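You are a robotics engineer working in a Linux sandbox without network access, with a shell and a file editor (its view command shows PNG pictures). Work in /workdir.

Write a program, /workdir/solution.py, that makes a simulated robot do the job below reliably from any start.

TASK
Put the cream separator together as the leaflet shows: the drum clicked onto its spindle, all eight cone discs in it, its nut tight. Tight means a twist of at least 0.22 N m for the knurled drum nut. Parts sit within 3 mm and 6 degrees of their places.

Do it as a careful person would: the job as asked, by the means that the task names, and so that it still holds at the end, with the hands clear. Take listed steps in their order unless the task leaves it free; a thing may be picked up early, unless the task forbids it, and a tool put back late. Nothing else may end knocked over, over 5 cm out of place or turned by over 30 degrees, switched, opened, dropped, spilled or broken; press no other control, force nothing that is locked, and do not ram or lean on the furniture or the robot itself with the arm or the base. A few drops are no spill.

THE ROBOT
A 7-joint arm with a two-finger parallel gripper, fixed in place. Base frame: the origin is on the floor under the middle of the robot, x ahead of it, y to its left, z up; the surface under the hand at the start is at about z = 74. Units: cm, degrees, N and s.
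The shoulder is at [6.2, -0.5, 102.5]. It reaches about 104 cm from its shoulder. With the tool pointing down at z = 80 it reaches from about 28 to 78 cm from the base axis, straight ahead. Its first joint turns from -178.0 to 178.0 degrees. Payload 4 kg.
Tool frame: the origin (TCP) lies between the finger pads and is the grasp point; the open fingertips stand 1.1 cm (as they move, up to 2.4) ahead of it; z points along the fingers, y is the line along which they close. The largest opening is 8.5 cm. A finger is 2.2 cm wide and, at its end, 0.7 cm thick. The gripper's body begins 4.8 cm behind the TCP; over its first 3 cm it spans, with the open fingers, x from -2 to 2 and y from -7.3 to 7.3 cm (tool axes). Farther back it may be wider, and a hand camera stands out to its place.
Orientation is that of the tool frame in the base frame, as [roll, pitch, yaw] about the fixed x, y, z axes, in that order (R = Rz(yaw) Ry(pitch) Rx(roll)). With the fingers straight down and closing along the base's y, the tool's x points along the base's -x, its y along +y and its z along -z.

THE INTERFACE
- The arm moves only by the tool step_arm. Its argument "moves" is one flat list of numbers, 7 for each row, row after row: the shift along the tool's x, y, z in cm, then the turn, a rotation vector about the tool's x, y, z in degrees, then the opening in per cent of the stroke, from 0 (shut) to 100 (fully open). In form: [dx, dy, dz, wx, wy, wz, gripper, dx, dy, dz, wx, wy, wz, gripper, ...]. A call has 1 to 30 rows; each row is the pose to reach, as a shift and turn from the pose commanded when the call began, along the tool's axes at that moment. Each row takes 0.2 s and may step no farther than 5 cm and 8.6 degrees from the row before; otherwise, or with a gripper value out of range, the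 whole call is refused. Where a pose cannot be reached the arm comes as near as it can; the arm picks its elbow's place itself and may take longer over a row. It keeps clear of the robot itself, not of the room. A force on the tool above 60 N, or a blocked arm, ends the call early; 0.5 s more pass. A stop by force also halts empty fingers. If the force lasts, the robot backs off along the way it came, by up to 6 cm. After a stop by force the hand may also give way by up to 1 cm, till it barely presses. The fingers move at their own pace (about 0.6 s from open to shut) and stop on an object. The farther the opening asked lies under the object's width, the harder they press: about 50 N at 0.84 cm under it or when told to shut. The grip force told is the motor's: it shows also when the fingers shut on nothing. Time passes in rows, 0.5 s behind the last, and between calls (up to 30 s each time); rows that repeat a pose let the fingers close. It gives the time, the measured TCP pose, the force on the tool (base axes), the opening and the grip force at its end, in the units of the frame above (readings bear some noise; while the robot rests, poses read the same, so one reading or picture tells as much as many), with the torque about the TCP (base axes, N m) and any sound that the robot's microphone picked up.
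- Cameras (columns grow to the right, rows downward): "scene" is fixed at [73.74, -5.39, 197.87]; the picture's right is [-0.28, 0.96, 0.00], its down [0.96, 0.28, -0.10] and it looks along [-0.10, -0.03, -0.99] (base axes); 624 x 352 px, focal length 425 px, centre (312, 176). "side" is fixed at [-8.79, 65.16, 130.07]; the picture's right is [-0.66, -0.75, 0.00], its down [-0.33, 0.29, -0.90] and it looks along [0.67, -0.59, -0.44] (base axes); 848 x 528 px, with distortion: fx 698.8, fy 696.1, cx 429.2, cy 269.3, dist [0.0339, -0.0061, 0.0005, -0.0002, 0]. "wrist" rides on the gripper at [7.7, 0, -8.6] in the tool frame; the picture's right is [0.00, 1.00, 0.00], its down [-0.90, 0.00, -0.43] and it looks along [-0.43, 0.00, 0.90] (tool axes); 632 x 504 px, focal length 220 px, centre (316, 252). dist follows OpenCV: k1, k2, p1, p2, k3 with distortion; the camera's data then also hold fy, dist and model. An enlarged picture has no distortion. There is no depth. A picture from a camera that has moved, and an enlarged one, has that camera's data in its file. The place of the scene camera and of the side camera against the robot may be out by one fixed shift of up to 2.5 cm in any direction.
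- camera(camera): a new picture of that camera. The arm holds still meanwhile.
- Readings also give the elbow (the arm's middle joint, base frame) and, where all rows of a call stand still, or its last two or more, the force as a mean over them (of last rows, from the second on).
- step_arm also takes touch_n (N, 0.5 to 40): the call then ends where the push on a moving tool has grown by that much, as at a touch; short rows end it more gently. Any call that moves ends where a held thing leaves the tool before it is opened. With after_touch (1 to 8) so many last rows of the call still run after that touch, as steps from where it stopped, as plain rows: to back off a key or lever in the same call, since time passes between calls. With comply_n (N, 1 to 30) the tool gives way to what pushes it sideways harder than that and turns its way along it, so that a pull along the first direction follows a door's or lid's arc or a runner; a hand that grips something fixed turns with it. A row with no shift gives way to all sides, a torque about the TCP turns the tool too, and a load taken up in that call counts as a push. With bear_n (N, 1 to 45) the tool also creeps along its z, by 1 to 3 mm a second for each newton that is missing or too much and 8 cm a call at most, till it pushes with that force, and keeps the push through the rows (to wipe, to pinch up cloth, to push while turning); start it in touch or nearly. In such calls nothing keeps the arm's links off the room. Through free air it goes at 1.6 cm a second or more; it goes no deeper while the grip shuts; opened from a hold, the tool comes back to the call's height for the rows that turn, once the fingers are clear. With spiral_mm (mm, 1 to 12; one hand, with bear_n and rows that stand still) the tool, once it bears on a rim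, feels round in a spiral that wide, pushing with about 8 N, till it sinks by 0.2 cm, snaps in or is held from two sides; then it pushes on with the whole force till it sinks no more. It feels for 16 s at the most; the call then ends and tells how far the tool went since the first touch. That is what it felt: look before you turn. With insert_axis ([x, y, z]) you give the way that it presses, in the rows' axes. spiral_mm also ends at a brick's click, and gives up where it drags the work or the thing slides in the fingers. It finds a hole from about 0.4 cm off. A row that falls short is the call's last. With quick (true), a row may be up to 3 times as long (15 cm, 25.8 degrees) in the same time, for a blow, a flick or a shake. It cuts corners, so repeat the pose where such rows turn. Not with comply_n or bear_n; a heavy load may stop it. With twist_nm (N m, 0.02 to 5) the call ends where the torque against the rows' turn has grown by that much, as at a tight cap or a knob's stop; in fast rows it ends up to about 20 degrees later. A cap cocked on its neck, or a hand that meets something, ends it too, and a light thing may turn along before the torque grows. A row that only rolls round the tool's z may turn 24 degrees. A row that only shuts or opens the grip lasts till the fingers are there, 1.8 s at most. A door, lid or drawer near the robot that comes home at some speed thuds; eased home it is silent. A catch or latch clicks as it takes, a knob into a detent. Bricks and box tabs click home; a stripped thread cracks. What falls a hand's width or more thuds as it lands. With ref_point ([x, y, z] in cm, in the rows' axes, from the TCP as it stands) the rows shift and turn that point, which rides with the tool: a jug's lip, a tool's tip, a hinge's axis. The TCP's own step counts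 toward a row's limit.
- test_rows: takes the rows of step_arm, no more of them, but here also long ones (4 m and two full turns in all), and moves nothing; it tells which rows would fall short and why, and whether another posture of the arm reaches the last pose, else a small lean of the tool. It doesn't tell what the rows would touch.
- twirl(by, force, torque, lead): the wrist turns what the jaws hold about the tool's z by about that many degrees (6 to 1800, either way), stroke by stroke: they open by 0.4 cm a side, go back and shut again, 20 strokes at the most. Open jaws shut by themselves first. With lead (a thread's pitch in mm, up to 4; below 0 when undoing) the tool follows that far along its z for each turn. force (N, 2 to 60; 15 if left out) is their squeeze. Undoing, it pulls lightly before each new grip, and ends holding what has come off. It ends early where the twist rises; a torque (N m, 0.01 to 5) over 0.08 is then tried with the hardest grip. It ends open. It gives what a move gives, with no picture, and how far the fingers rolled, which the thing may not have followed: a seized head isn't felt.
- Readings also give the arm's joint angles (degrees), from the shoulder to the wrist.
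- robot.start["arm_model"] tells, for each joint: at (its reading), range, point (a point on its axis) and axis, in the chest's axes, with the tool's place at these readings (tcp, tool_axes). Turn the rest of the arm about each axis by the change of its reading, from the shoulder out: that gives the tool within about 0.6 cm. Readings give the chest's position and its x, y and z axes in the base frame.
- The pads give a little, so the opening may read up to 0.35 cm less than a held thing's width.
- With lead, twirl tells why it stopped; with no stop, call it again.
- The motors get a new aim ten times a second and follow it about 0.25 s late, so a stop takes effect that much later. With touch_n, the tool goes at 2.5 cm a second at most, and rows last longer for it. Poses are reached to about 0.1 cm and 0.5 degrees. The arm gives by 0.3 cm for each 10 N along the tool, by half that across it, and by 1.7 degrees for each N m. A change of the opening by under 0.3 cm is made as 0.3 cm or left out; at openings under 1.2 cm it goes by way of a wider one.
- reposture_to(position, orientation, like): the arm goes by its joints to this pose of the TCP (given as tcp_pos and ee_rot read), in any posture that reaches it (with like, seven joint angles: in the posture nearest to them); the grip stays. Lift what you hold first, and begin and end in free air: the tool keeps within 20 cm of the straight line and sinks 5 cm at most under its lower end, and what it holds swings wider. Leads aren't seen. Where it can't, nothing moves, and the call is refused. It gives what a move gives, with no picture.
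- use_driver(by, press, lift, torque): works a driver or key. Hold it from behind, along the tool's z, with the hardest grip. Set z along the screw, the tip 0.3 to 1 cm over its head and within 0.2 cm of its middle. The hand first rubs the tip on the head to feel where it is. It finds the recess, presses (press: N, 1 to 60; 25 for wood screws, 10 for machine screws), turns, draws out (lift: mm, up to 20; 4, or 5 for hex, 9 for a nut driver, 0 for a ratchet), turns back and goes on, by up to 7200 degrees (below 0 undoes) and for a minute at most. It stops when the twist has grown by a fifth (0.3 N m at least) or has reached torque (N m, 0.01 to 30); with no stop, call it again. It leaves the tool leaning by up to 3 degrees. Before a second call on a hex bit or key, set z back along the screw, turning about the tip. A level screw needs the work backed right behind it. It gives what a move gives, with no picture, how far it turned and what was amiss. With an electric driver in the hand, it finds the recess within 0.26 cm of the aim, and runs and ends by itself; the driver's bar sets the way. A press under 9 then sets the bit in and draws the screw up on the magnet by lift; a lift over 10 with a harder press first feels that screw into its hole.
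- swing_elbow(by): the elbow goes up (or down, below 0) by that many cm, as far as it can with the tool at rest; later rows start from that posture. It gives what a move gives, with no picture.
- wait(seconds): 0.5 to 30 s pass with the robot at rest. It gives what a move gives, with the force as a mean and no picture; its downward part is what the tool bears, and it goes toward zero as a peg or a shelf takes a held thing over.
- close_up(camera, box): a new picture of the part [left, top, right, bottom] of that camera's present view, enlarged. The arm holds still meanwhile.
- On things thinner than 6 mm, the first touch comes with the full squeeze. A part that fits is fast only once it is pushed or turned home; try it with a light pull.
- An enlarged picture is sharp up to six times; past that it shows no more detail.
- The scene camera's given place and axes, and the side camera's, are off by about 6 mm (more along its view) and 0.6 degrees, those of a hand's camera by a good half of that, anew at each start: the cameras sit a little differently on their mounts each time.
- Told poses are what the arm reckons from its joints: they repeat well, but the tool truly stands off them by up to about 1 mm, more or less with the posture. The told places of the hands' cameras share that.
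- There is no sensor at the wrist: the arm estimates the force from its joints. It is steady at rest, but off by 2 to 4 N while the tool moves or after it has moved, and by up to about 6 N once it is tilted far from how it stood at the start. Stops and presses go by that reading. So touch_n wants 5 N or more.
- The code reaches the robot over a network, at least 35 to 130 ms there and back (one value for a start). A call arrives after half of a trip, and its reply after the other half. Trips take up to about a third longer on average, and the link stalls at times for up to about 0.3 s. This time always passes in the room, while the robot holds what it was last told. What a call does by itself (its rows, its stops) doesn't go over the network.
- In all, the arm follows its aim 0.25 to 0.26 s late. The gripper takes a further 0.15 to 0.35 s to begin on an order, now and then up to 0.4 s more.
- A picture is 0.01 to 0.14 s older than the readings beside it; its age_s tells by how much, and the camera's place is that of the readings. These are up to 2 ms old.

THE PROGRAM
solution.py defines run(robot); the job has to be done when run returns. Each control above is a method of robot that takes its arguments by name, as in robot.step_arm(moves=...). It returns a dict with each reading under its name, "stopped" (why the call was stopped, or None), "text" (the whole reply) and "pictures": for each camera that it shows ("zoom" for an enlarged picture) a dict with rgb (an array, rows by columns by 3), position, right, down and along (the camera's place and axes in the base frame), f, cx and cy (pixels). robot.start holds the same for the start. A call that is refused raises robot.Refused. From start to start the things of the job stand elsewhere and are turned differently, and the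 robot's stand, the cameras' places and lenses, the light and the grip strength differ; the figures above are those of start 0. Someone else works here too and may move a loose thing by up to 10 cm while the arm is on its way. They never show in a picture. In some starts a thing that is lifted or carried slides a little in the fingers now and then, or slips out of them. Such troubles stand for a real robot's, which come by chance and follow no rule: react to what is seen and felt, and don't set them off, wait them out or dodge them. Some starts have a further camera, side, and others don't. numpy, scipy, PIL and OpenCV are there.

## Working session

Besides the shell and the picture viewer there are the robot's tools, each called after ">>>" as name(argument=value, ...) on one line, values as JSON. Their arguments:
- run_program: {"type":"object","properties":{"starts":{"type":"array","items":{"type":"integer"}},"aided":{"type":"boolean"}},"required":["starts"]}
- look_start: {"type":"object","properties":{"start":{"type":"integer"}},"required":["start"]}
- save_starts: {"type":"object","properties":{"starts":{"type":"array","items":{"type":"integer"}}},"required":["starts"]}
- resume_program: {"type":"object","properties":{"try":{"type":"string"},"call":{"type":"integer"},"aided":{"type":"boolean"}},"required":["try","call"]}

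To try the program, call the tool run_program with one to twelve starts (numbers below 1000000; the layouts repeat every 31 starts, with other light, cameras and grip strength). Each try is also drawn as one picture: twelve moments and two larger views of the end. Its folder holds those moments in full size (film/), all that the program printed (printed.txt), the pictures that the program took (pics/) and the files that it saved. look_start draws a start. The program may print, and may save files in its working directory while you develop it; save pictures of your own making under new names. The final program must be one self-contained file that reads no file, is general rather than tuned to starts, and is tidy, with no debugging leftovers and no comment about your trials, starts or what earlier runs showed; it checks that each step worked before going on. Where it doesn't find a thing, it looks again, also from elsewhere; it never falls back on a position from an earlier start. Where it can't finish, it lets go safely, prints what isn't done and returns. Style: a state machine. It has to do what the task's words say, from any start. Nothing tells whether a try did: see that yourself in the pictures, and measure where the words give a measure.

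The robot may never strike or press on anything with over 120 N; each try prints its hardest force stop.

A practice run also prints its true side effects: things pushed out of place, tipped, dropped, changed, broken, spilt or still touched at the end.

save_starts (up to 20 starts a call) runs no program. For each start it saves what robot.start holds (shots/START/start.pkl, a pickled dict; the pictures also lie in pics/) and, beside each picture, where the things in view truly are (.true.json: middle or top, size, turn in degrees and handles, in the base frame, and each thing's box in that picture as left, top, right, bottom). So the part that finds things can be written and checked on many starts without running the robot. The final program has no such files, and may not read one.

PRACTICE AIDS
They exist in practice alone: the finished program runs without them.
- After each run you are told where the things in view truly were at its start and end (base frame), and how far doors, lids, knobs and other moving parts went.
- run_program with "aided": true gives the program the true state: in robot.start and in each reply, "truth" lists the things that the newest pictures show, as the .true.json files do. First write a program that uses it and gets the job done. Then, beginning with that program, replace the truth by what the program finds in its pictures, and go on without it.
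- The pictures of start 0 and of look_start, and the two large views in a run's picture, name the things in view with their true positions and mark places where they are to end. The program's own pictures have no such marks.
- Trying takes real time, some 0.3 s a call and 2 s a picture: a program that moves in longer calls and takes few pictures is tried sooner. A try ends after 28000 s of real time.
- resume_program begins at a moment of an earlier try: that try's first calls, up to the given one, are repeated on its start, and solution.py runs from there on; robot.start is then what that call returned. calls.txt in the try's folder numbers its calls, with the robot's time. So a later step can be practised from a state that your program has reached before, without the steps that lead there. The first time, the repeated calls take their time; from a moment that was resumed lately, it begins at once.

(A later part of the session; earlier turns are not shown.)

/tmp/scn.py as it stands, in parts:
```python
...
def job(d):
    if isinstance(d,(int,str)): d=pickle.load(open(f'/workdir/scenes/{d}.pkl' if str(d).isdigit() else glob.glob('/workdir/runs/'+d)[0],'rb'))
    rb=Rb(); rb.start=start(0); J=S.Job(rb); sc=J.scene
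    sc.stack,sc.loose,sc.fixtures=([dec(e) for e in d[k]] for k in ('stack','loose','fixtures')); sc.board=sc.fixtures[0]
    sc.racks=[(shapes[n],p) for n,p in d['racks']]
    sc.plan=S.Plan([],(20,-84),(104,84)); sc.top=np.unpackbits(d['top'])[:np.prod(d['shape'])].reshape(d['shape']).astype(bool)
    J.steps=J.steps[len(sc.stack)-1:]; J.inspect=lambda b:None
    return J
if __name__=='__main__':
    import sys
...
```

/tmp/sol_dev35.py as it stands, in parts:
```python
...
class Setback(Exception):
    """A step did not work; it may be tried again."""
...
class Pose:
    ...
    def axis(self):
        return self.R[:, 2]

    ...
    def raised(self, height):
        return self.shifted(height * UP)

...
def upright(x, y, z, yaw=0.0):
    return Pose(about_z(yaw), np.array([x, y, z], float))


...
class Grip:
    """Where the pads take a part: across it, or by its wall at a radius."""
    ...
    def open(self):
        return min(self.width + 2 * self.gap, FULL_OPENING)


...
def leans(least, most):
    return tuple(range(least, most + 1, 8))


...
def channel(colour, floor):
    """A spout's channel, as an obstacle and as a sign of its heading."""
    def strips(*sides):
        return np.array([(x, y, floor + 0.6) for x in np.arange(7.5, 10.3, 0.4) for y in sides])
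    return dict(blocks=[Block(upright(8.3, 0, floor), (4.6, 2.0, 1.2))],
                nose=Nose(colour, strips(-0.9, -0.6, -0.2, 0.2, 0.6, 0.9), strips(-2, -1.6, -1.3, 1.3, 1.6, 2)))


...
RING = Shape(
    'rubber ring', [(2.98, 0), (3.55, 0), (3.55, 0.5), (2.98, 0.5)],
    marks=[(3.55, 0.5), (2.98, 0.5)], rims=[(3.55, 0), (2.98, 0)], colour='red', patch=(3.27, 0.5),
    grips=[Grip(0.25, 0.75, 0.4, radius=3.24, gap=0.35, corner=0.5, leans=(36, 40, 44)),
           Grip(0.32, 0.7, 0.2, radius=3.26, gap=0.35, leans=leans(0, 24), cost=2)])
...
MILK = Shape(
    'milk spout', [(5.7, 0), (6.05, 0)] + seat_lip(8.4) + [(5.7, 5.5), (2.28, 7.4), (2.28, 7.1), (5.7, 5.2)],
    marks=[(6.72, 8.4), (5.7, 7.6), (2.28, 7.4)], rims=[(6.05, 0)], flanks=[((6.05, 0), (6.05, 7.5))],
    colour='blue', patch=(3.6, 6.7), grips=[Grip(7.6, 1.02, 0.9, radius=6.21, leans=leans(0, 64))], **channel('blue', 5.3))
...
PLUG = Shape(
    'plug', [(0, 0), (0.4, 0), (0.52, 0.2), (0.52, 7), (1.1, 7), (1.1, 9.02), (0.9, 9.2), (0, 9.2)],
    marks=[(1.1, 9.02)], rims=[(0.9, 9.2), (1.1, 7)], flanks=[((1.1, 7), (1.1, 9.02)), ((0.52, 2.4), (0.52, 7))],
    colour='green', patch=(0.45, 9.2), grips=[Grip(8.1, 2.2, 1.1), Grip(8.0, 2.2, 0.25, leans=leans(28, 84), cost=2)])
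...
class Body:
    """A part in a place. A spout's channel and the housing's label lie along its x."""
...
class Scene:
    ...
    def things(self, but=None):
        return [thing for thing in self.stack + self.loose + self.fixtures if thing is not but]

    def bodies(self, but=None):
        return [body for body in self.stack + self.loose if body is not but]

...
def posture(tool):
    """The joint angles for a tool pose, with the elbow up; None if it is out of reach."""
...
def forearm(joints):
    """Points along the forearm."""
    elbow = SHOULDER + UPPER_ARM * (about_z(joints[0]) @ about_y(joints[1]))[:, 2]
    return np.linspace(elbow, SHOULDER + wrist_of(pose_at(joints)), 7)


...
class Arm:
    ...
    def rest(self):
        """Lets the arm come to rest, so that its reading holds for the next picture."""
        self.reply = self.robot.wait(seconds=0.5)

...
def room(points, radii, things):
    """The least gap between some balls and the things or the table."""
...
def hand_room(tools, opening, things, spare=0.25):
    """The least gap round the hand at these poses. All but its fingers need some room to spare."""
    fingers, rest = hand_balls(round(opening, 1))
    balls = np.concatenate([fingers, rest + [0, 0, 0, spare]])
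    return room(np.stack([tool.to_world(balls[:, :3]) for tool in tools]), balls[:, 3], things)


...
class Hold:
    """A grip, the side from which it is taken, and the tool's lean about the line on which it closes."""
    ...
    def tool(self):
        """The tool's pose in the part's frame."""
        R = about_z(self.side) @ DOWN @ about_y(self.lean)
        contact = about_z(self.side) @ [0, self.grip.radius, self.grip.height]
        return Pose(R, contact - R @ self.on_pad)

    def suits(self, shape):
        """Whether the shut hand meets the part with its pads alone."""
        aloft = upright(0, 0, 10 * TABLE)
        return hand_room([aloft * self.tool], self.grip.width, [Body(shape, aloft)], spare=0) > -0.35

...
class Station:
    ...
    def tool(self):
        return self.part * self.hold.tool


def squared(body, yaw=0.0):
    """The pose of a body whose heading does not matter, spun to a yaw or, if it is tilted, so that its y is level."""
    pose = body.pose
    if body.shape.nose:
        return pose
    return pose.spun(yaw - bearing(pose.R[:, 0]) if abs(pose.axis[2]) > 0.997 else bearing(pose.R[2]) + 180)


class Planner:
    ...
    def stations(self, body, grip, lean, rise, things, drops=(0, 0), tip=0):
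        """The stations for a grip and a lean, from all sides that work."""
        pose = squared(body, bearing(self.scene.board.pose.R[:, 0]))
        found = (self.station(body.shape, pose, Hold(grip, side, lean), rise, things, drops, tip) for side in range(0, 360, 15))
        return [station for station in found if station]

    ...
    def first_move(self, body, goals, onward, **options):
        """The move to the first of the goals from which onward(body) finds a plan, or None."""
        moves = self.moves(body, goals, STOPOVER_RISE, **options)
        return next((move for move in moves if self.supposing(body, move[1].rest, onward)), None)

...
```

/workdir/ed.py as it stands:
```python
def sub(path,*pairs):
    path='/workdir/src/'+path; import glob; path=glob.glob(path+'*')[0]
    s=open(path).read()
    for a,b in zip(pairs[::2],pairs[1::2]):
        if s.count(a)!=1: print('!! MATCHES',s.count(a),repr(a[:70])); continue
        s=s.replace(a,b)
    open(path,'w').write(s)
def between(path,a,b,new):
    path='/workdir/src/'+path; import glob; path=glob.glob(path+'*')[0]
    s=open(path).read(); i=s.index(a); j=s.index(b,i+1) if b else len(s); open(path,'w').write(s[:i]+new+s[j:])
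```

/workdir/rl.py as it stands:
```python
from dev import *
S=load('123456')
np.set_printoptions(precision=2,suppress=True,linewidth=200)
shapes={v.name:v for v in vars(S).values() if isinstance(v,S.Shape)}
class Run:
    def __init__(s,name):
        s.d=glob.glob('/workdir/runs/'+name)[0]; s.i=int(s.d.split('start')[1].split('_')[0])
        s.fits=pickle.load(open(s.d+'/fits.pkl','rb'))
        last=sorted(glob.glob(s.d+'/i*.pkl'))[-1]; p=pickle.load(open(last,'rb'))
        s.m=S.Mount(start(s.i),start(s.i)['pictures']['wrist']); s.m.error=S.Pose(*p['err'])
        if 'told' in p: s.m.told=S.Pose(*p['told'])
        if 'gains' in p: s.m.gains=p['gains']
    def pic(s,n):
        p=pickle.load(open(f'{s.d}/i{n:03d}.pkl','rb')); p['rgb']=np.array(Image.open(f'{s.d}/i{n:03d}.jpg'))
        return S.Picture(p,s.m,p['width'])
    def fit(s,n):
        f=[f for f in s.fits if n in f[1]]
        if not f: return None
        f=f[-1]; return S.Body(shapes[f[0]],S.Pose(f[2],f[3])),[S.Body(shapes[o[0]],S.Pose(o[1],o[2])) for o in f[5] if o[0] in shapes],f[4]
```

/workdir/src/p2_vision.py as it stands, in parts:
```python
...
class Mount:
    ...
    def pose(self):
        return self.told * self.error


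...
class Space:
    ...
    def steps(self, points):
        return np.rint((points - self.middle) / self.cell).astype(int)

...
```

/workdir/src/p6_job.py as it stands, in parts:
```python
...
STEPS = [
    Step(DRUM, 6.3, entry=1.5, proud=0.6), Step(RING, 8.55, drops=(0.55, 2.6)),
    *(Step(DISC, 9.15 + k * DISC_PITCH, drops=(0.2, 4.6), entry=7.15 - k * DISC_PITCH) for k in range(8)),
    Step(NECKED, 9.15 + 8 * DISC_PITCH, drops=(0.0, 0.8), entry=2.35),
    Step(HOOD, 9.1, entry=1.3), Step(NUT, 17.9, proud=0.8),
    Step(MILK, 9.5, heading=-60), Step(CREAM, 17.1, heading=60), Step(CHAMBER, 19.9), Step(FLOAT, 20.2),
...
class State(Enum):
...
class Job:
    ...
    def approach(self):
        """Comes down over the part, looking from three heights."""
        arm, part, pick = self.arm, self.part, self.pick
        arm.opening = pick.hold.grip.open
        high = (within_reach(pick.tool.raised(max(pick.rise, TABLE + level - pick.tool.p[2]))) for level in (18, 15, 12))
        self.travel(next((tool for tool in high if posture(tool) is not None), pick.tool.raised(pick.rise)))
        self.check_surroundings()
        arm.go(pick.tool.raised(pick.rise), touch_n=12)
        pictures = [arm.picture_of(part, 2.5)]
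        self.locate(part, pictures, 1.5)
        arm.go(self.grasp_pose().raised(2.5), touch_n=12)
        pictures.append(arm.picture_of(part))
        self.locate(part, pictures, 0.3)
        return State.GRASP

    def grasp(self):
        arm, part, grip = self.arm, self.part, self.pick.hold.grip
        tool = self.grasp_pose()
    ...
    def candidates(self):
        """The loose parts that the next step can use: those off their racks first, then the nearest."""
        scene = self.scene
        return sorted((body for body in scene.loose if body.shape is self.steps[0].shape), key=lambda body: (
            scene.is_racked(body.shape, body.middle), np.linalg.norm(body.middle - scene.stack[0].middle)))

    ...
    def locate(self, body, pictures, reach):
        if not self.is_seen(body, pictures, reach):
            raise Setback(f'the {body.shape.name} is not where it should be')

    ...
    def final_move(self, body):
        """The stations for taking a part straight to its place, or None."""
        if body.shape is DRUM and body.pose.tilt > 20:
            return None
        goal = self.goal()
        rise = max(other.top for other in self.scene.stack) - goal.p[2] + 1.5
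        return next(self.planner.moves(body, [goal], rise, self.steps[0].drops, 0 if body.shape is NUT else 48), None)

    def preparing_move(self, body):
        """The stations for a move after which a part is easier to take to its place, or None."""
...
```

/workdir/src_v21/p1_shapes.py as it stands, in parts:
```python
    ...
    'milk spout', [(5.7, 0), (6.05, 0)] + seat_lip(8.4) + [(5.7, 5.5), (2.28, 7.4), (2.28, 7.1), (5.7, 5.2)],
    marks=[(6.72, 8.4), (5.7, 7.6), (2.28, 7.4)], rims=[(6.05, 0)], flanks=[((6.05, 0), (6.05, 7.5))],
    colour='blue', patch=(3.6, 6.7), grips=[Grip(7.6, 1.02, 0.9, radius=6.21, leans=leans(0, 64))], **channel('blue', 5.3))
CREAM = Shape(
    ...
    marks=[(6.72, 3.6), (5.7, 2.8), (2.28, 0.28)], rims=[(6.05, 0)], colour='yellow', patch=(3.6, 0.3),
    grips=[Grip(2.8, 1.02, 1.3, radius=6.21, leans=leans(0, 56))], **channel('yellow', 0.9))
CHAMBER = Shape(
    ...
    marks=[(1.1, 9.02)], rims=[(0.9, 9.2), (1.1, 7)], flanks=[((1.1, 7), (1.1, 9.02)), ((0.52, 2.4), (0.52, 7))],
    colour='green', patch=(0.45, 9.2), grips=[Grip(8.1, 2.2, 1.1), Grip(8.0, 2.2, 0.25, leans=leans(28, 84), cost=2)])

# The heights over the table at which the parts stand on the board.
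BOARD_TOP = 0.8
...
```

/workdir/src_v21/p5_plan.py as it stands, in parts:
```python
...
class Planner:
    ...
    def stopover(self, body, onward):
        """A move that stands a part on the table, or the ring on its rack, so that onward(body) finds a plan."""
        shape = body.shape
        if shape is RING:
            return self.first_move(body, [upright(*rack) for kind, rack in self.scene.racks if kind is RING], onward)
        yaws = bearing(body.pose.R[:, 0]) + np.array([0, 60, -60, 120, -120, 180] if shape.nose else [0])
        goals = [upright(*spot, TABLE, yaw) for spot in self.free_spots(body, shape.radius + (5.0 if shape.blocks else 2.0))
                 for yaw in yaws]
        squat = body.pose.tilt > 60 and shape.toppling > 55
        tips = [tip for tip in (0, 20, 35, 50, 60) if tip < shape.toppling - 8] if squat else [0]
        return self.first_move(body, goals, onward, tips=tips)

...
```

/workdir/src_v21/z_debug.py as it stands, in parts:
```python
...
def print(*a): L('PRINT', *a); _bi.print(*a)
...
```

```bash
cd /workdir && sed -n 600,620p runs/022_start10/log.txt | cut -c1-330; echo; sed -n 858,875p runs/022_start11/log.txt | cut -c1-330; echo;  sed -n 95,127p runs/022_start11/log.txt | cut -c1-330; cat show.py
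```

```text
  colour 0.00
  colour 0.00
  colour 0.00
  nothing near [87.8 59.7 74. ]
  nothing near [88.  45.1 74. ]
  mount [-0.01  0.39  0.81] [-0.23  0.12  0.  ] housing [63.34  7.15 74.03] label -180 [('necked disc', [65.0, 50.0], 0), ('rubber ring', [67.0, 40.0], 0), ('drum hood', [49.0, -15.0], 0), ('drum nut', [53.0, 14.0], 0), ('cone disc', [52.0, 22.0], 0), ('cone disc', [50.0, 39.0], 0), ('cone disc', [48.0, 47.0], 0), ('cone disc', 
CHOOSE plug (c375)
SEARCH plug (c375)
  c376 t870 step_16  p[59.52 15.66 41.54] e[ 0.11  0.06 -0.03] 0.3 F[ 1 -2  1] w0.00/30 q[  9  29 -22  51  18  92 -38] mean force: [0.25, -1.48, 0.35]
  c378 t874 step_16  p[61.77 -2.09 41.5 ] e[ 0.11  0.02 -0.07] 0.1 F[ 2 -1  0] w0.00/30 q[-21  31 -33  51  12  91  22] mean force: [1.65, -1.32, 0.33]
  colour 0.60
  fit near 13s plug i[122, 123] sup 0.73 q0.48 n202 p[68.05  9.52 23.96] rel[ 4.71  2.36 23.92] moved[4.71 2.36 0.72] tilt 86.6
  c380 t890 step_14  p[61.26 14.91 38.25] e[ 0.02  0.02 -0.01] 0.3 F[ 1 -1  0] w0.00/30 q[  9  31 -20  54  18  87 -39] mean force: [0.72, -1.01, -0.65]
  c382 t894 step_16  p[63.23 -3.62 38.27] e[0.08 0.03 0.01] 0.3 F[ 0 -1  0] w0.00/30 q[-22  32 -32  54  12  86  22] mean force: [0.11, -1.4, 0.04]
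  fit plug i[124, 125] sup 0.87 q0.54 n204 p[68.04  9.51 23.96] rel[ 4.69  2.36 23.92] moved[-0.01 -0.01  0.  ] tilt 86.6
  fit plug i[124, 125] sup 0.87 q0.54 n204 p[68.04  9.51 23.96] rel[ 4.69  2.36 23.92] moved[-0.01 -0.01  0.  ] tilt 86.6
  colour 0.59
PLAN plug (c383)
PRINT plan: no hold was found for the plug
RECOVER plug (c383)
  c384 t899 step_2  p[63.22 -3.62 38.27] e[0.04 0.02 0.01] 0.2 F[ 0 -1  0] w3.41/0 q[-22  32 -32  54  12  86  22] mean force: [-0.02, -1.3, -0.05]

  fit near 4s plug i[183, 182, 184] sup 0.54 q0.27 n278 p[53.95 20.88  5.97] rel[ 5.51 13.56  6.01] moved[-2.78  2.8   5.97] tilt 126.9
  nothing near [56.74 18.07 74.  ]
  nothing near [56.74 18.07 74.  ]
  nothing near [40.84 43.6  74.  ]
  fit near 2s cone disc i[184, 183, 182] sup 0.80 q0.51 n327 p[40.44 43.17  3.29] rel[-8.   35.85  3.33] moved[-0.4  -0.43  3.29] tilt 172.6
  mount [-0.1  -0.2   0.21] [ 0.07 -0.21  0.05] housing [48.44  7.32 73.96] label -180 [('milk spout', [79.0, -15.0], 0), ('necked disc', [56.0, 52.0], 0), ('rubber ring', [58.0, 41.0], 0), ('drum hood', [34.0, -14.0], 0), ('drum nut', [60.0, 9.0], 0), ('cone disc', [50.0, 41.0], 0), ('cone disc', [47.0, 49.0], 0), ('cone disc',
CHOOSE plug (c499)
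  c500 t1549 step_18  p[51.48 27.34 18.8 ] e[-0.04  0.   -0.07] 0.2 F[-2 -1 -1] w0.00/36 q[ 19  32 -25  91  26  53 -53] mean force: [-1.94, -1.01, -0.81]
  c502 t1554 step_21  p[59.91  6.98 26.39] e[-0.    0.   -0.09] 0.3 F[-2  0  0] w0.00/35 q[-21  33 -41  79  17  65  21] mean force: [-2.07, -0.28, 0.23]
  fit plug i[185, 186] sup 0.61 q0.27 n186 p[53.75 20.47  5.8 ] rel[ 5.31 13.15  5.83] moved[-0.2  -0.41 -0.17] tilt 126.8
  colour 0.71
  fit near 2s plug i[185, 186] sup 0.93 q0.49 n194 p[60.98 17.22  0.49] rel[12.54  9.9   0.53] moved[ 3.86 -1.78 -2.72] tilt 85.2
  fit plug i[185, 186] sup 0.94 q0.50 n194 p[60.98 17.21  0.49] rel[12.54  9.9   0.53] moved[-0. -0.  0.] tilt 85.2
  colour 0.72
PLAN plug (c503)
PRINT plan: no hold was found for the plug
RECOVER plug (c503)
  c504 t1561 step_2  p[59.91  6.99 26.4 ] e[-0.    0.01 -0.05] 0.1 F[-2  0  0] w3.39/0 q[-21  33 -41  79  17  65  21] mean force: [-1.87, 0.21, 0.29]

  fit cone disc i[17, 18, 19, 20, 21] sup 0.84 q0.53 n588 p[43.84 30.52  1.91] rel[-4.61 23.2   1.94] moved[ 0.04 -0.08 -0.09] tilt 0.2
  fit cone disc i[17, 18, 19, 20, 21] sup 0.84 q0.56 n436 p[47.42 49.07  2.09] rel[-1.03 41.75  2.13] moved[ 0.02 -0.13  0.09] tilt 0.1
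  fit cone disc i[17, 18, 19, 20, 21] sup 0.87 q0.56 n571 p[54.28 24.63  1.88] rel[ 5.84 17.32  1.91] moved[ 0.08  0.03 -0.12] tilt 0.2
  fit cone disc i[17, 18, 19, 20, 21] sup 0.88 q0.55 n439 p[41.55 38.69  2.01] rel[-6.89 31.38  2.04] moved[-0.05  0.09  0.01] tilt 0.1
  fit cone disc i[17, 18, 19, 20, 21] sup 0.91 q0.53 n499 p[52.   32.78  1.97] rel[ 3.56 25.47  2.  ] moved[ 0.   -0.02 -0.03] tilt 0.1
  fit near 9s drum base i[19, 20, 18] sup 0.62 q0.34 n757 p[36.66 -0.82  4.18] rel[-11.78  -8.13   4.22] moved[ 2.7  -3.53  4.18] tilt 108.1
  mount [-0.1  -0.2   0.21] [ 0.07 -0.21  0.05] housing [48.44  7.32 73.96] label -180 [('milk tank', [44.0, -47.0], 0), ('milk spout', [79.0, -15.0], 0), ('cream spout', [72.0, -28.0], 0), ('float chamber', [34.0, -29.0], 0), ('necked disc', [56.0, 51.0], 0), ('rubber ring', [58.0, 41.0], 0), ('float', [30.0, 53.0], 0), ('plug'
CHOOSE milk spout (c59)
  c60 t163 step_28  p[78.79 -4.66 20.97] e[ 0.01  0.15 -0.01] 0.2 F[-2  0  0] w0.00/39 q[ -5  60 -18  29  22  82 -35] mean force: [-1.42, -0.04, -0.26]
  c62 t166 step_15  p[ 74.8  -24.03  20.91] e[ 0.01  0.09 -0.07] 0.4 F[-2 -1  0] w0.00/39 q[-29  61 -31  29  22  82  23] mean force: [-1.91, -1.18, -0.07]
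  fit milk spout i[22, 23] sup 0.52 q0.32 n517 p[ 78.94 -14.77   0.69] rel[ 30.5  -22.09   0.73] moved[-0.01 -0.04  0.69] tilt 0.2
  fit near 5s milk spout i[22, 23] sup 0.58 q0.34 n399 p[ 78.98 -14.78   8.1 ] rel[ 30.53 -22.09   8.13] moved[ 0.02 -0.05  3.9 ] tilt 177.1
  fit milk spout i[22, 23] sup 0.52 q0.32 n517 p[ 78.94 -14.77   0.69] rel[ 30.5  -22.09   0.73] moved[-0.01 -0.04  0.69] tilt 0.2
CHOOSE milk spout (c63)
SEARCH milk spout (c63)
  c64 t180 step_30  p[44.15 15.67 27.33] e[-0.02  0.01 -0.07] 0.3 F[-1  0 -1] w0.00/40 q[  4  11 -28 103  16  59 -49] mean force: [-1.3, -0.14, -1.22]
  c66 t185 step_20  p[47.15 -1.9  27.34] e[-0.02  0.01 -0.06] 0.2 F[-1  0 -1] w0.00/39 q[-33  12 -30 103  -1  57  34] mean force: [-1.37, 0.36, -0.78]
  nothing near [48.44  7.32 83.46]
  c68 t201 step_17  p[50.6  12.32 17.9 ] e[-0.04 -0.   -0.04] 0.3 F[-1  0 -1] w0.00/39 q[ 10  23 -14 105  18  44 -50] mean force: [-1.38, 0.46, -0.78]
  c70 t204 step_13  p[47.63  3.22 16.34] e[-0.01  0.05  0.01] 0.2 F[-1  0 -1] w0.00/39 q[  7  13   3 137  29  -1 -29] mean force: [-1.02, -0.01, -0.75]
  nothing near [54.09  3.61 74.  ]
  c72 t221 step_23  p[78.03 -6.18 17.93] e[-0.    0.07 -0.01] 0.2 F[-2  1 -1] w0.00/39 q[ -3  57  -2  38   8  74 -32] mean force: [-2.07, 0.38, -0.6]
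  c74 t224 step_15  p[ 74.3  -23.63  17.97] e[0.02 0.05 0.03] 0.3 F[-1  0 -1] w0.00/39 q[-26  58 -15  38   8  74  26] mean force: [-1.37, -0.27, -0.87]
  fit near 10s milk spout i[28, 29] sup 0.57 q0.36 n385 p[ 79.21 -15.13   8.07] rel[ 30.77 -22.45   8.11] moved[0.32 0.46 8.07] tilt 176.4
  c76 t238 step_14  p[78.65 -4.08 20.91] e[ 0.05  0.04 -0.01] 0.2 F[-1  0 -1] w0.00/40 q[ -1  58  -2  31   8  80 -32] mean force: [-1.15, 0.54, -0.78]
  c78 t241 step_15  p[ 74.37 -24.73  20.94] e[ 0.02 -0.04  0.02] 0.1 F[-2  0  0] w0.00/39 q[-26  59 -16  31   8  81  27] mean force: [-1.75, -0.31, -0.39]
  fit milk spout i[30, 31] sup 0.56 q0.33 n397 p[ 79.   -14.74   8.04] rel[ 30.56 -22.05   8.08] moved[-0.21  0.4  -0.03] tilt 177.1
  fit near 5s milk spout i[30, 31] sup 0.80 q0.46 n398 p[ 78.98 -14.79   8.35] rel[ 30.54 -22.11   8.39] moved[-0.06  0.14  4.47] tilt 179.6
  fit milk spout i[30, 31] sup 0.81 q0.45 n397 p[ 78.98 -14.79   8.35] rel[ 30.54 -22.1    8.39] moved[0. 0. 0.] tilt 179.6
  headed milk spout -37.7 score 0.46
PLAN milk spout (c79)
PRINT plan: no hold was found for the milk spout
RECOVER milk spout (c79)
"""show.py RUN n1 n2 a:b ... : the program's pictures with the fits drawn in"""
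from rl import *
import sys
R=Run(sys.argv[1]); ims=[];L=[]
ns=[a for a in sys.argv[2:] if not a.startswith('-')]
for n in [n for a in ns for n in (range(int(a.split(':')[0]),int(a.split(':')[1])+1) if ':' in a else [int(a)])]:
    try: p=R.pic(n)
    except FileNotFoundError: continue
    f=R.fit(n)
    if f and '-raw' not in sys.argv: ims.append(overlay(S,p,[f[0]],f[1])); L.append('%d %s %.2f'%(n,f[0].shape.name,f[2]))
    else: ims.append(p.rgb); L.append(n)
cols=min(len(ims),4 if len(ims)>6 or len(ims)==4 else 3)
mont(ims,'v/a.png',cols,1 if len(ims)<3 else .8 if cols==3 else .65,L)
```

```bash
cd /workdir && python3 show.py 022_start10 124 125 -raw && cp v/a.png v/b.png && python3 show.py 022_start11 185 186 30 31 -raw
```

```text
(no output)
```

View /workdir/v/b.png

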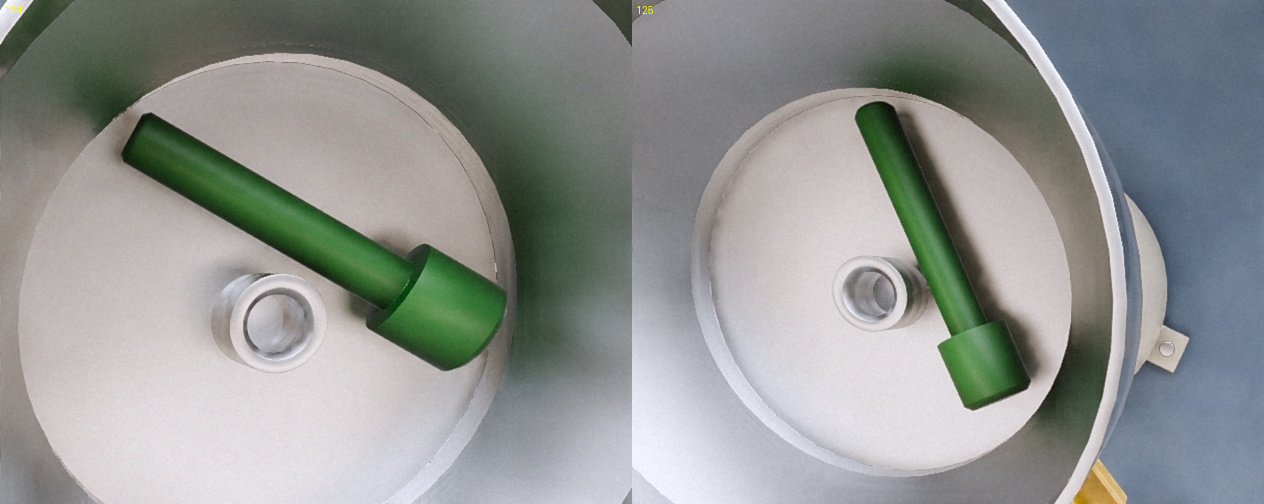

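View /workdir/v/a.png

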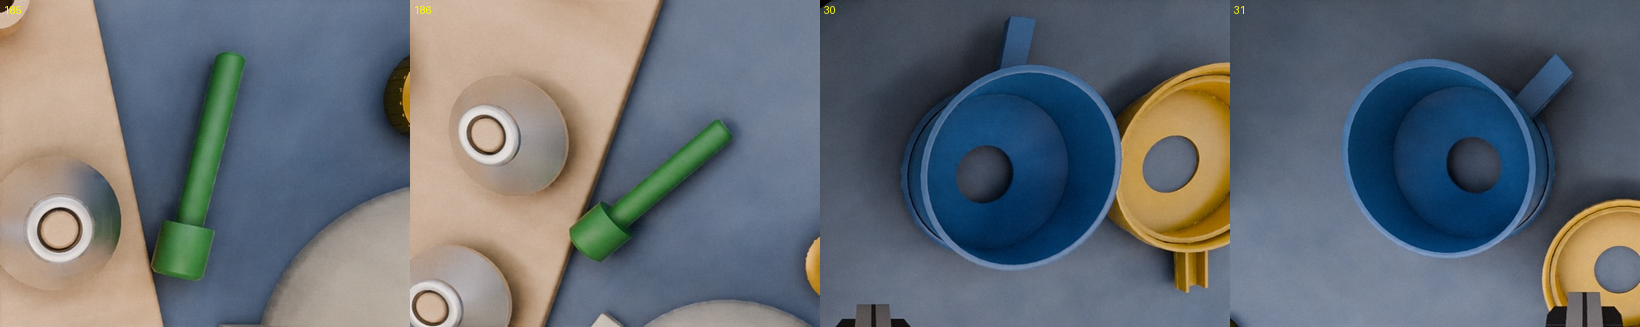

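```bash
cd /workdir && for d in runs/01[2-9]* runs/02*; do [ -f $d/log.txt ] && awk -v d=${d#runs/} '/^[A-Z]+ .*\(c[0-9]+\)/{st=$0} /left the tool|not in the fingers|not sit right in the/{ if ($1=="PRINT") print d, "|", st, "|", substr($0,7,90)} /SLID/{print d,"|",st,"|",$0}' $d/log.txt; done | grep -v "on purpose" | cut -c1-170
```

```text
013_start14 | SET cone disc (c82) | set: the arm was stopped: stopped in row 1: the held thing left the tool; the commanded po
014_start0 | SET drum base (c38) | set: the drum base does not sit right in the fingers
016_start14 | CARRY float chamber (c396) | carry: the arm was stopped: stopped in row 6: the held thing left the tool; the commanded 
016_start14 | GRASP milk tank (c459) | grasp: the milk tank is not in the fingers
016_start14 | GRASP milk tank (c484) | grasp: the milk tank is not in the fingers
016_start2 | GRASP milk tank (c427) | grasp: the milk tank is not in the fingers
016_start2 | GRASP milk tank (c452) | grasp: the milk tank is not in the fingers
016_start2 | SET milk tank (c486) | set: the milk tank does not sit right in the fingers
016_start2 | GRASP milk tank (c508) | grasp: the milk tank is not in the fingers
016_start2 | GRASP milk tank (c533) | grasp: the milk tank is not in the fingers
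016_start8 | GRASP milk tank (c388) | grasp: the milk tank is not in the fingers
016_start8 | GRASP milk tank (c412) | grasp: the milk tank is not in the fingers
016_start8 | GRASP milk tank (c441) | grasp: the milk tank is not in the fingers
016_start8 | GRASP milk tank (c484) | grasp: the milk tank is not in the fingers
018_start19 | CARRY cream spout (c440) | carry: the arm was stopped: stopped in row 12: the held thing left the tool; the commanded
019_start15 | CARRY cone disc (c281) | carry: the arm was stopped: stopped in row 21: the held thing left the tool; the commanded
019_start20 | CARRY cone disc (c339) | carry: the arm was stopped: stopped in row 14: the held thing left the tool; the commanded
019_start21 | CARRY cone disc (c203) | carry: the arm was stopped: stopped in row 16: the held thing left the tool; the commanded
020_start15 | SET cone disc (c156) |   SLID q 0.41 -> 0.67 [ 0.04  0.01 -0.42]
020_start20 | SET drum hood (c344) |   SLID q 0.43 -> 0.71 [0.03 0.   0.68]
020_start20 | GRASP milk spout (c391) | grasp: the arm was stopped: stopped in row 5: the held thing left the tool; the commanded 
020_start21 | SET cone disc (c264) |   SLID q 0.47 -> 0.66 [-0.23  0.06 -0.2 ]
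020_start21 | GRASP milk tank (c472) |   SLID q 0.48 -> 0.68 [-0.18  0.04 -0.05]
020_start25 | CARRY drum nut (c353) | carry: the arm was stopped: stopped in row 17: the held thing left the tool; the commanded
021_start0 | SET drum base (c41) |   SLID q 0.53 -> 0.65 [ 0.25 -0.06  0.03]
021_start3 | SET drum base (c42) |   SLID q 0.45 -> 0.67 [ 0.24  0.04 -0.15]
021_start3 | RECOVER drum base (c65) | recover: the arm was stopped: stopped in row 8: the held thing left the tool; the commande
021_start4 | SET drum base (c96) |   SLID q 0.47 -> 0.55 [ 0.37  0.08 -0.29]
021_start4 | SET drum base (c96) |   SLID q 0.36 -> 0.41 [-0.08 -0.01 -0.43]
021_start4 | SET drum base (c96) |   SLID q 0.32 -> 0.41 [0.31 0.08 0.13]
021_start4 | SET drum base (c96) |   SLID q 0.35 -> 0.40 [-0.03 -0.11  0.78]
021_start4 | GRASP cone disc (c465) |   SLID q 0.37 -> 0.59 [-0.02 -0.09  0.06]
022_start10 | GRASP milk spout (c93) |   SLID q 0.35 -> 0.61 [-0.14 -0.17  0.02]
022_start10 | GRASP float (c240) |   SLID q 0.26 -> 0.67 [ 0.02  0.01 -0.53]
022_start10 | GRASP milk tank (c294) |   SLID q 0.41 -> 0.65 [ 0.3   0.06 -0.1 ]
022_start11 | GRASP cream spout (c260) |   SLID q 0.40 -> 0.70 [0.09 0.03 0.23]
022_start11 | GRASP cream spout (c294) |   SLID q 0.30 -> 0.50 [-0.1  -0.22  0.09]
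022_start11 | SET cream spout (c304) |   SLID q 0.43 -> 0.72 [ 0.09 -0.05  0.34]
022_start7 | GRASP milk spout (c60) |   SLID q 0.34 -> 0.57 [ 0.03 -0.18  0.1 ]
022_start7 | GRASP milk spout (c96) |   SLID q 0.35 -> 0.55 [-0.1  -0.11  0.09]
022_start7 | SET plug (c450) |   SLID q 0.50 -> 0.56 [ 0.81 -0.03 -0.5 ]
022_start9 | GRASP milk spout (c177) |   SLID q 0.36 -> 0.57 [-0.04 -0.25  0.03]
022_start9 | GRASP cream spout (c246) |   SLID q 0.46 -> 0.70 [-0.1  -0.17  0.03]
022_start9 | GRASP float (c325) | grasp: the arm was stopped: stopped in row 5: the held thing left the tool; the commanded 
```

```bash
cd /workdir && grep -n -B22 -A3 "PRINT grasp" runs/022_start7/log.txt | cut -c1-240 | head -40; python3 show.py 022_start7 13:16
```

```text
34-  fit cone disc i[1, 2, 3, 4, 5] sup 0.84 q0.43 n486 p[47.   37.18  1.94] rel[-6.35 29.95  1.92] moved[-0.   -0.02 -0.06] tilt 0.0
35-  fit cone disc i[1, 2, 3, 4, 5] sup 0.82 q0.45 n547 p[38.56 36.24  1.93] rel[-14.79  29.01   1.91] moved[-0.04  0.04 -0.07] tilt 0.2
36-  fit near 8s drum base i[3, 2, 4] sup 0.69 q0.37 n1085 p[45.74 -5.54  3.98] rel[ -7.61 -12.77   3.97] moved[3.37 1.7  3.98] tilt 106.4
37-  mount [ 0.38 -0.16  0.05] [ 0.13 -0.26  0.12] housing [53.35  7.23 74.02] label -180 [('milk tank', [59.0, -49.0], 0), ('milk spout', [74.0, 1.0], 0), ('cream spout', [73.0, -24.0], 0), ('float chamber', [41.0, -42.0], 0), ('necked dis
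38-CHOOSE milk spout (c24)
39-  c25 t76 step_17  p[71.28 10.05 20.94] e[-0.03 -0.    0.  ] 0.1 F[-1  2  1] w0.00/27 q[  2  47 -22  57  25  70 -43] mean force: [-0.53, 1.77, 0.32]
40-  c27 t80 step_17  p[71.4  -9.74 20.9 ] e[-0.01 -0.01 -0.04] 0.2 F[0 2 0] w0.00/26 q[-27  50 -38  56  25  70  16] mean force: [-0.54, 1.87, 0.02]
41-  fit milk spout i[11, 12] sup 0.94 q0.58 n523 p[73.85  0.5   0.01] rel[20.5  -6.73 -0.01] moved[ 0.02 -0.06  0.01] tilt 0.5
42-  fit milk spout i[11, 12] sup 0.94 q0.58 n523 p[73.85  0.5   0.01] rel[20.5  -6.73 -0.01] moved[ 0.02 -0.06  0.01] tilt 0.5
43-  headed milk spout -74.2 score 0.48
44-PLAN milk spout (c28)
45-  plan final=True milk spout side 330 lean 0 r-6 h7.6 tilt 0>0 | [53.35  7.23 83.52] side 330 drop 0.0 rise 2.3 cost 0.4 0.5 cpu 0.8
46-APPROACH milk spout (c28)
47-  c29 t87 step_14  p[67.76  2.06 17.97] e[-0.04  0.02 -0.03] 0.3 F[1 0 2] w2.20/0 q[-15  55 -44  55  34  82  56] mean force: [0.67, 0.84, 1.05]
48-  near milk spout i13 0.80
49-  c31 t89 step_1 {'touch_n': 12} p[67.77  2.03 15.14] e[-0.03 -0.01 -0.01] 0.3 F[0 2 0] w2.20/0 q[-15  56 -44  58  36  78  54] 
50-  fit milk spout i[14] sup 0.98 q0.68 n233 p[73.81  0.51  0.01] rel[20.47 -6.72 -0.01] moved[-0.   -0.01  0.01] tilt 0.1
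51-  c33 t91 step_2 {'touch_n': 12} p[67.79  2.01 11.59] e[-0.01 -0.02 -0.06] 0.4 F[0 2 0] w2.20/0 q[-15  58 -43  61  37  74  53] 
52-  fit milk spout i[14, 15] sup 0.65 q0.42 n450 p[73.81  0.51  0.01] rel[20.46 -6.72 -0.01] moved[-0.01  0.    0.01] tilt 0.1
53-GRASP milk spout (c34)
54-  c35 t93 step_1  p[67.79  2.02 11.33] e[-0.01 -0.02 -0.02] 0.4 F[1 1 1] w2.20/0 q[-15  58 -43  61  37  73  53] 
55-  c36 t94 step_6 {'touch_n': 9} p[67.83  1.98 10.8 ] e[ 0.03 -0.06  1.65] 0.3 F[-2  1  1] w2.20/0 q[-16  59 -42  61  37  72  53] stopped in row 5: the force on the tool changed by as much as was asked; the commanded pose now lies on the 
56:PRINT grasp: the arm was stopped: stopped in row 5: the force on the tool changed by as much as was asked; the commanded pose now lies on the row's line, as far along as the tool got
57-RECOVER milk spout (c36)
58-  c37 t95 step_2  p[67.85  1.98 10.81] e[0.02 0.   0.01] 0.1 F[-2  1  0] w2.20/0 q[-16  58 -42  61  37  72  53] mean force: [-2.21, 1.27, 0.47]
59-  c38 t104 step_13 {'touch_n': 15} p[67.86  2.08 29.98] e[ 0.01  0.1  -0.02] 0.1 F[0 2 0] w2.20/0 q[-10  51 -42  36  32  99  61] 
```

View /workdir/v/a.png

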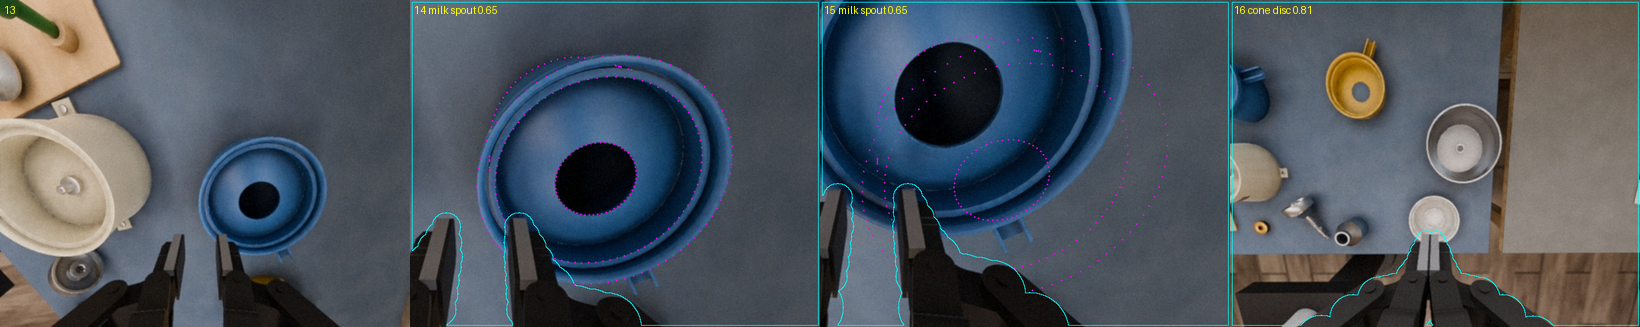

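```bash
cd /workdir && cat > t21.py <<'E'
from rl import *
import sys,re,collections
res=collections.defaultdict(list)
for d in sorted(sum([glob.glob('runs/'+g) for g in sys.argv[1:]],[])):
    R=Run(d[5:]); st=''
    for l in open(d+'/log.txt'):
        if re.match('[A-Z]+ .*\(c\d+\)',l): st=l.split()[0]
        m=re.match(r'  fit (.*) i\[(\d+), (\d+)\] sup (\S+)',l)
        if m and st=='APPROACH':
            a,b=int(m.group(2)),int(m.group(3)); f=[f for f in R.fits if f[1]==[a,b]][-1]
            body=S.Body(shapes[f[0]],S.Pose(f[2],f[3])); others=[S.Body(shapes[o[0]],S.Pose(o[1],o[2])) for o in f[5]]
            r=S.fit(body,[R.pic(b)],(.05,.05,.05,.5,.5),others,.1)
            res[f[0]].append((round(r.support,2),round(f[4],2),r.count,d[5:],b))
for k,v in res.items(): print(k,len(v),sorted(v)[:3])
E
python3 t21.py '020*' '021*' '022*'
```

```text
drum base 23 [(np.float64(0.51), np.float64(0.66), 97, '020_start20', 14), (np.float64(0.57), np.float64(0.69), 158, '020_start15', 14), (np.float64(0.78), np.float64(0.75), 149, '021_start4', 31)]
rubber ring 8 [(np.float64(0.95), np.float64(0.98), 148, '020_start15', 32), (np.float64(0.96), np.float64(0.95), 156, '020_start20', 34), (np.float64(0.97), np.float64(0.97), 159, '021_start4', 63)]
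cone disc 40 [(np.float64(0.75), np.float64(0.87), 118, '021_start0', 92), (np.float64(0.76), np.float64(0.78), 127, '021_start4', 159), (np.float64(0.89), np.float64(0.93), 138, '020_start25', 68)]
necked disc 8 [(np.float64(0.93), np.float64(0.94), 148, '021_start0', 106), (np.float64(0.94), np.float64(0.95), 150, '021_start0', 117), (np.float64(0.97), np.float64(0.99), 151, '020_start21', 88)]
drum hood 8 [(np.float64(0.92), np.float64(0.92), 237, '020_start25', 95), (np.float64(0.93), np.float64(0.92), 239, '021_start4', 205), (np.float64(0.96), np.float64(0.97), 238, '021_start0', 135)]
drum nut 7 [(np.float64(1.0), np.float64(0.99), 94, '020_start15', 98), (np.float64(1.0), np.float64(1.0), 93, '020_start25', 101), (np.float64(1.0), np.float64(1.0), 94, '020_start21', 100)]
milk spout 11 [(np.float64(0.3), np.float64(0.65), 217, '022_start7', 15), (np.float64(0.93), np.float64(0.96), 215, '020_start15', 106), (np.float64(0.93), np.float64(0.97), 217, '022_start7', 25)]
cream spout 11 [(np.float64(0.75), np.float64(0.8), 193, '022_start11', 122), (np.float64(0.86), np.float64(0.7), 184, '022_start10', 57), (np.float64(0.95), np.float64(0.97), 191, '022_start7', 46)]
float chamber 10 [(np.float64(0.99), np.float64(0.97), 279, '022_start7', 75), (np.float64(0.99), np.float64(0.98), 277, '020_start20', 136), (np.float64(0.99), np.float64(0.98), 277, '022_start11', 129)]
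float 14 [(np.float64(0.8), np.float64(0.74), 98, '022_start10', 81), (np.float64(0.92), np.float64(0.94), 155, '022_start7', 98), (np.float64(0.96), np.float64(0.97), 156, '022_start11', 155)]
milk tank 11 [(np.float64(0.9), np.float64(0.9), 291, '022_start7', 112), (np.float64(0.91), np.float64(0.92), 270, '020_start15', 134), (np.float64(0.91), np.float64(0.92), 291, '022_start11', 172)]
plug 11 [(np.float64(0.87), np.float64(0.85), 106, '022_start7', 162), (np.float64(0.89), np.float64(0.93), 93, '020_start15', 140), (np.float64(0.89), np.float64(0.95), 97, '022_start9', 169)]/workdir/t21.py:7: SyntaxWarning: invalid escape sequence '\('
  if re.match('[A-Z]+ .*\(c\d+\)',l): st=l.split()[0]
```

```bash
cd /workdir && python3 - <<'E'
from ed import *
sub('p6',"""        self.locate(part, pictures, 0.3)
        return State.GRASP
""","""        self.locate(part, pictures, 0.3)
        if fit(part, pictures[1:], (0.05, 0.05, 0.05, 0.5, 0.5), self.scene.bodies(but=part), reach=0.1).support < 0.42:
            raise Setback(f'the {part.shape.name} has moved')
        return State.GRASP
""")
sub('p1',"""    colour='green', patch=(0.45, 9.2), grips=[Grip(8.1, 2.2, 1.1), Grip(8.0, 2.2, 0.25, leans=leans(28, 84), cost=2)])""",
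"""    colour='green', patch=(0.45, 9.2),
    grips=[Grip(8.1, 2.2, 1.1), Grip(8.0, 2.2, 0.25, leans=leans(28, 84), cost=2),
           Grip(5.2, 1.04, 0.3, gap=0.35, leans=leans(68, 108), cost=3)])""",
"""    colour='blue', patch=(3.6, 6.7), grips=[Grip(7.6, 1.02, 0.9, radius=6.21, leans=leans(0, 64))], **channel('blue', 5.3))""",
"""    colour='blue', patch=(3.6, 6.7), **channel('blue', 5.3),
    grips=[Grip(7.6, 1.02, 0.9, radius=6.21, leans=leans(0, 64)),
           Grip(1.0, 0.55, 1.2, radius=5.85, leans=leans(116, 180), cost=2)])""",
"""    grips=[Grip(2.8, 1.02, 1.3, radius=6.21, leans=leans(0, 56))], **channel('yellow', 0.9))""",
"""    grips=[Grip(2.8, 1.02, 1.3, radius=6.21, leans=leans(0, 56)),
           Grip(0.15, 3.77, 0.8, radius=4.17, leans=leans(116, 180), cost=2)], **channel('yellow', 0.9))""",
"""marks=[(6.72, 8.4), (5.7, 7.6), (2.28, 7.4)], rims=[(6.05, 0)],""","""marks=[(6.72, 8.4), (5.7, 7.6), (2.28, 7.4)], rims=[(6.05, 0), (5.7, 0)],""")
sub('p5',"""        if shape is RING:
            return self.first_move(body, [upright(*rack) for kind, rack in self.scene.racks if kind is RING], onward)
""","""        if shape is RING:
            return self.first_move(body, [upright(*rack) for kind, rack in self.scene.racks if kind is RING], onward)
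        if shape.toppling < 10:
            return None
""")
E
cat > t22.py <<'E'
from scn import *
import sys,time
def desc(m):
    if not m: return None
    a,b=m; return 'h%.1f lean %d side %d tilt %.0f>%.0f(%.0f) at %s tool %.0f>%.0f cost %.1f %.1f drop %.1f'%(a.hold.grip.height,a.hold.lean,a.hold.side,a.part.tilt,b.part.tilt,b.rest.tilt,b.rest.p,180-a.tool.tilt,180-b.tool.tilt,a.cost,b.cost,b.drop)
def chain(J,part):
    for k in range(4):
        t=time.process_time(); m=J.final_move(part); fin=m is not None; m=m or J.preparing_move(part)
        print('  ','final' if fin else 'prep',desc(m),'%.0fs'%(time.process_time()-t),flush=True)
        if fin or not m: return fin
        part.pose=m[1].rest
if __name__=='__main__':
  for name,shape,h in (('022_start10/scene_c383*',S.PLUG,None),('022_start11/scene_c503*',S.PLUG,None),('022_start11/scene_c079*',S.MILK,None)):
    J=job(name); J.steps=[s for s in S.STEPS if s.shape is shape]
    if shape is S.PLUG: J.steps=[S.replace(J.steps[0],height=J.scene.stack[-1].pose.p[2]+.3-J.scene.stack[0].pose.p[2])]
    part=J.candidates()[0]; print(name,part.pose.p,part.pose.tilt,[ (s.name,round(s.toppling),s.lying) for s in (S.PLUG,S.MILK,S.CREAM,S.CHAMBER,S.TANK,S.DRUM)]); chain(J,part)
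E
python3 t22.py
```

```text
022_start10/scene_c383* [68.04  9.51 97.96] 86.5812903629696 [('plug', 4, np.float32(85.12481)), ('milk spout', 52, np.float32(84.895134)), ('cream spout', 77, None), ('float chamber', 77, None), ('milk tank', 59, np.float32(61.520172)), ('drum base', 48, np.float32(106.41724))]
   prep None 1s
022_start11/scene_c503* [60.98 17.21 74.5 ] 85.12431238773371 [('plug', 4, np.float32(85.12481)), ('milk spout', 52, np.float32(84.895134)), ('cream spout', 77, None), ('float chamber', 77, None), ('milk tank', 59, np.float32(61.520172)), ('drum base', 48, np.float32(106.41724))]
   prep h5.2 lean 84 side 195 tilt 85>85(85) at [57.24 -9.59 74.5 ] tool 15>1 cost 6.0 4.0 drop 0.0 1s
   final h8.0 lean 44 side 180 tilt 85>0(0) at [48.44  7.32 89.56] tool 41>44 cost 5.9 6.0 drop 0.0 0s
022_start11/scene_c079* [ 78.95 -14.79  82.4 ] 180.0 [('plug', 4, np.float32(85.12481)), ('milk spout', 52, np.float32(84.895134)), ('cream spout', 77, None), ('float chamber', 77, None), ('milk tank', 59, np.float32(61.520172)), ('drum base', 48, np.float32(106.41724))]
   prep None 15s
```

```bash
cd /workdir && cat > t23.py <<'E'
from t22 import *
import collections
def why(J,body,grip,lean,rise=6.0):
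    P=J.planner; things=J.scene.things(but=body); pose=S.squared(body,0); out=[]
    for side in range(0,360,15):
        hold=S.Hold(grip,side,lean); tool=pose*hold.tool
        if abs(tool.R[2,1])>.7 or tool.axis[2]>.05: continue
        ps=[S.posture(tool),S.posture(tool.raised(rise))]
        if any(p is None for p in ps): out.append((side,'reach')); continue
        fa=S.room(S.forearm(ps[0]),7,things)
        out.append((side,'fa%.1f'%fa,'hand %.2f %.2f'%tuple(S.hand_room([tool],o,things) for o in (grip.open,grip.width)),'own %.2f'%S.hand_room([tool.raised(h) for h in np.linspace(0,rise,7)],grip.open,[S.Body(body.shape,pose)])))
    return out
if __name__=='__main__':
    J=job('022_start10/scene_c383*'); J.steps=[S.STEPS[-1]]; b=J.candidates()[0]
    for g in S.PLUG.grips[1:]:
        for l in (84,-84,76,92): print(g.height,l,S.Hold(g,0,l).suits(S.PLUG),why(J,b,g,l))
    J=job('022_start11/scene_c079*'); J.steps=[S.STEPS[13]]; b=J.candidates()[0]; g=S.MILK.grips[1]
    for l in g.leans: print(l,S.Hold(g,0,l).suits(S.MILK),len(J.planner.stations(b,g,l,6,J.scene.things(but=b))),len(J.planner.stations(b,g,-l,6,J.scene.things(but=b))))
E
python3 t23.py | cut -c1-420
```

```text
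8.0 84 True [(150, 'reach'), (165, 'fa49.4', 'hand -1.16 -0.96', 'own 0.57'), (180, 'fa50.5', 'hand -0.96 -0.80', 'own 0.57'), (195, 'fa49.4', 'hand -0.43 -0.42', 'own 0.57'), (210, 'fa46.1', 'hand -1.16 -0.96', 'own 0.37')]
8.0 -84 True [(0, 'fa50.5', 'hand -0.96 -0.80', 'own 0.57'), (15, 'fa49.4', 'hand -0.43 -0.42', 'own 0.57'), (30, 'fa46.1', 'hand -1.16 -0.96', 'own 0.37'), (330, 'reach'), (345, 'fa49.4', 'hand -1.16 -0.96', 'own 0.57')]
8.0 76 True [(150, 'reach'), (165, 'fa48.9', 'hand -1.16 -1.08', 'own 0.57'), (180, 'fa50.0', 'hand -1.16 -1.04', 'own 0.57'), (195, 'fa48.9', 'hand -0.80 -1.08', 'own 0.57'), (210, 'fa45.7', 'hand -1.20 -0.88', 'own 0.29')]
8.0 92 True [(150, 'reach'), (165, 'reach'), (180, 'fa50.4', 'hand -0.66 -0.36', 'own 0.57'), (195, 'fa49.3', 'hand 0.11 0.18', 'own 0.57'), (210, 'fa46.0', 'hand -1.16 -0.96', 'own 0.41')]
5.2 84 True [(150, 'reach'), (165, 'reach'), (180, 'fa50.3', 'hand -0.59 -0.29', 'own 0.33'), (195, 'fa49.2', 'hand -0.59 -0.55', 'own 0.33'), (210, 'fa45.9', 'hand -0.72 -0.59', 'own 0.21')]
5.2 -84 True [(0, 'fa50.3', 'hand -0.59 -0.29', 'own 0.33'), (15, 'fa49.2', 'hand -0.59 -0.55', 'own 0.33'), (30, 'fa45.9', 'hand -0.72 -0.59', 'own 0.21'), (330, 'reach'), (345, 'reach')]
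5.2 76 True [(150, 'reach'), (165, 'fa48.7', 'hand -1.20 -1.12', 'own 0.33'), (180, 'fa49.8', 'hand -0.59 -0.32', 'own 0.33'), (195, 'fa48.7', 'hand -0.59 -0.51', 'own 0.33'), (210, 'fa45.5', 'hand -0.92 -0.72', 'own 0.13')]
5.2 92 True [(150, 'reach'), (165, 'reach'), (180, 'fa50.2', 'hand -0.59 -0.31', 'own 0.33'), (195, 'fa49.1', 'hand -0.59 -0.57', 'own 0.33'), (210, 'fa45.8', 'hand -0.64 -0.59', 'own 0.25')]
116 False 0 0
124 False 0 0
132 False 0 0
140 True 0 0
148 True 8 10
156 True 8 9
164 True 8 8
172 True 6 7
180 True 5 5
```

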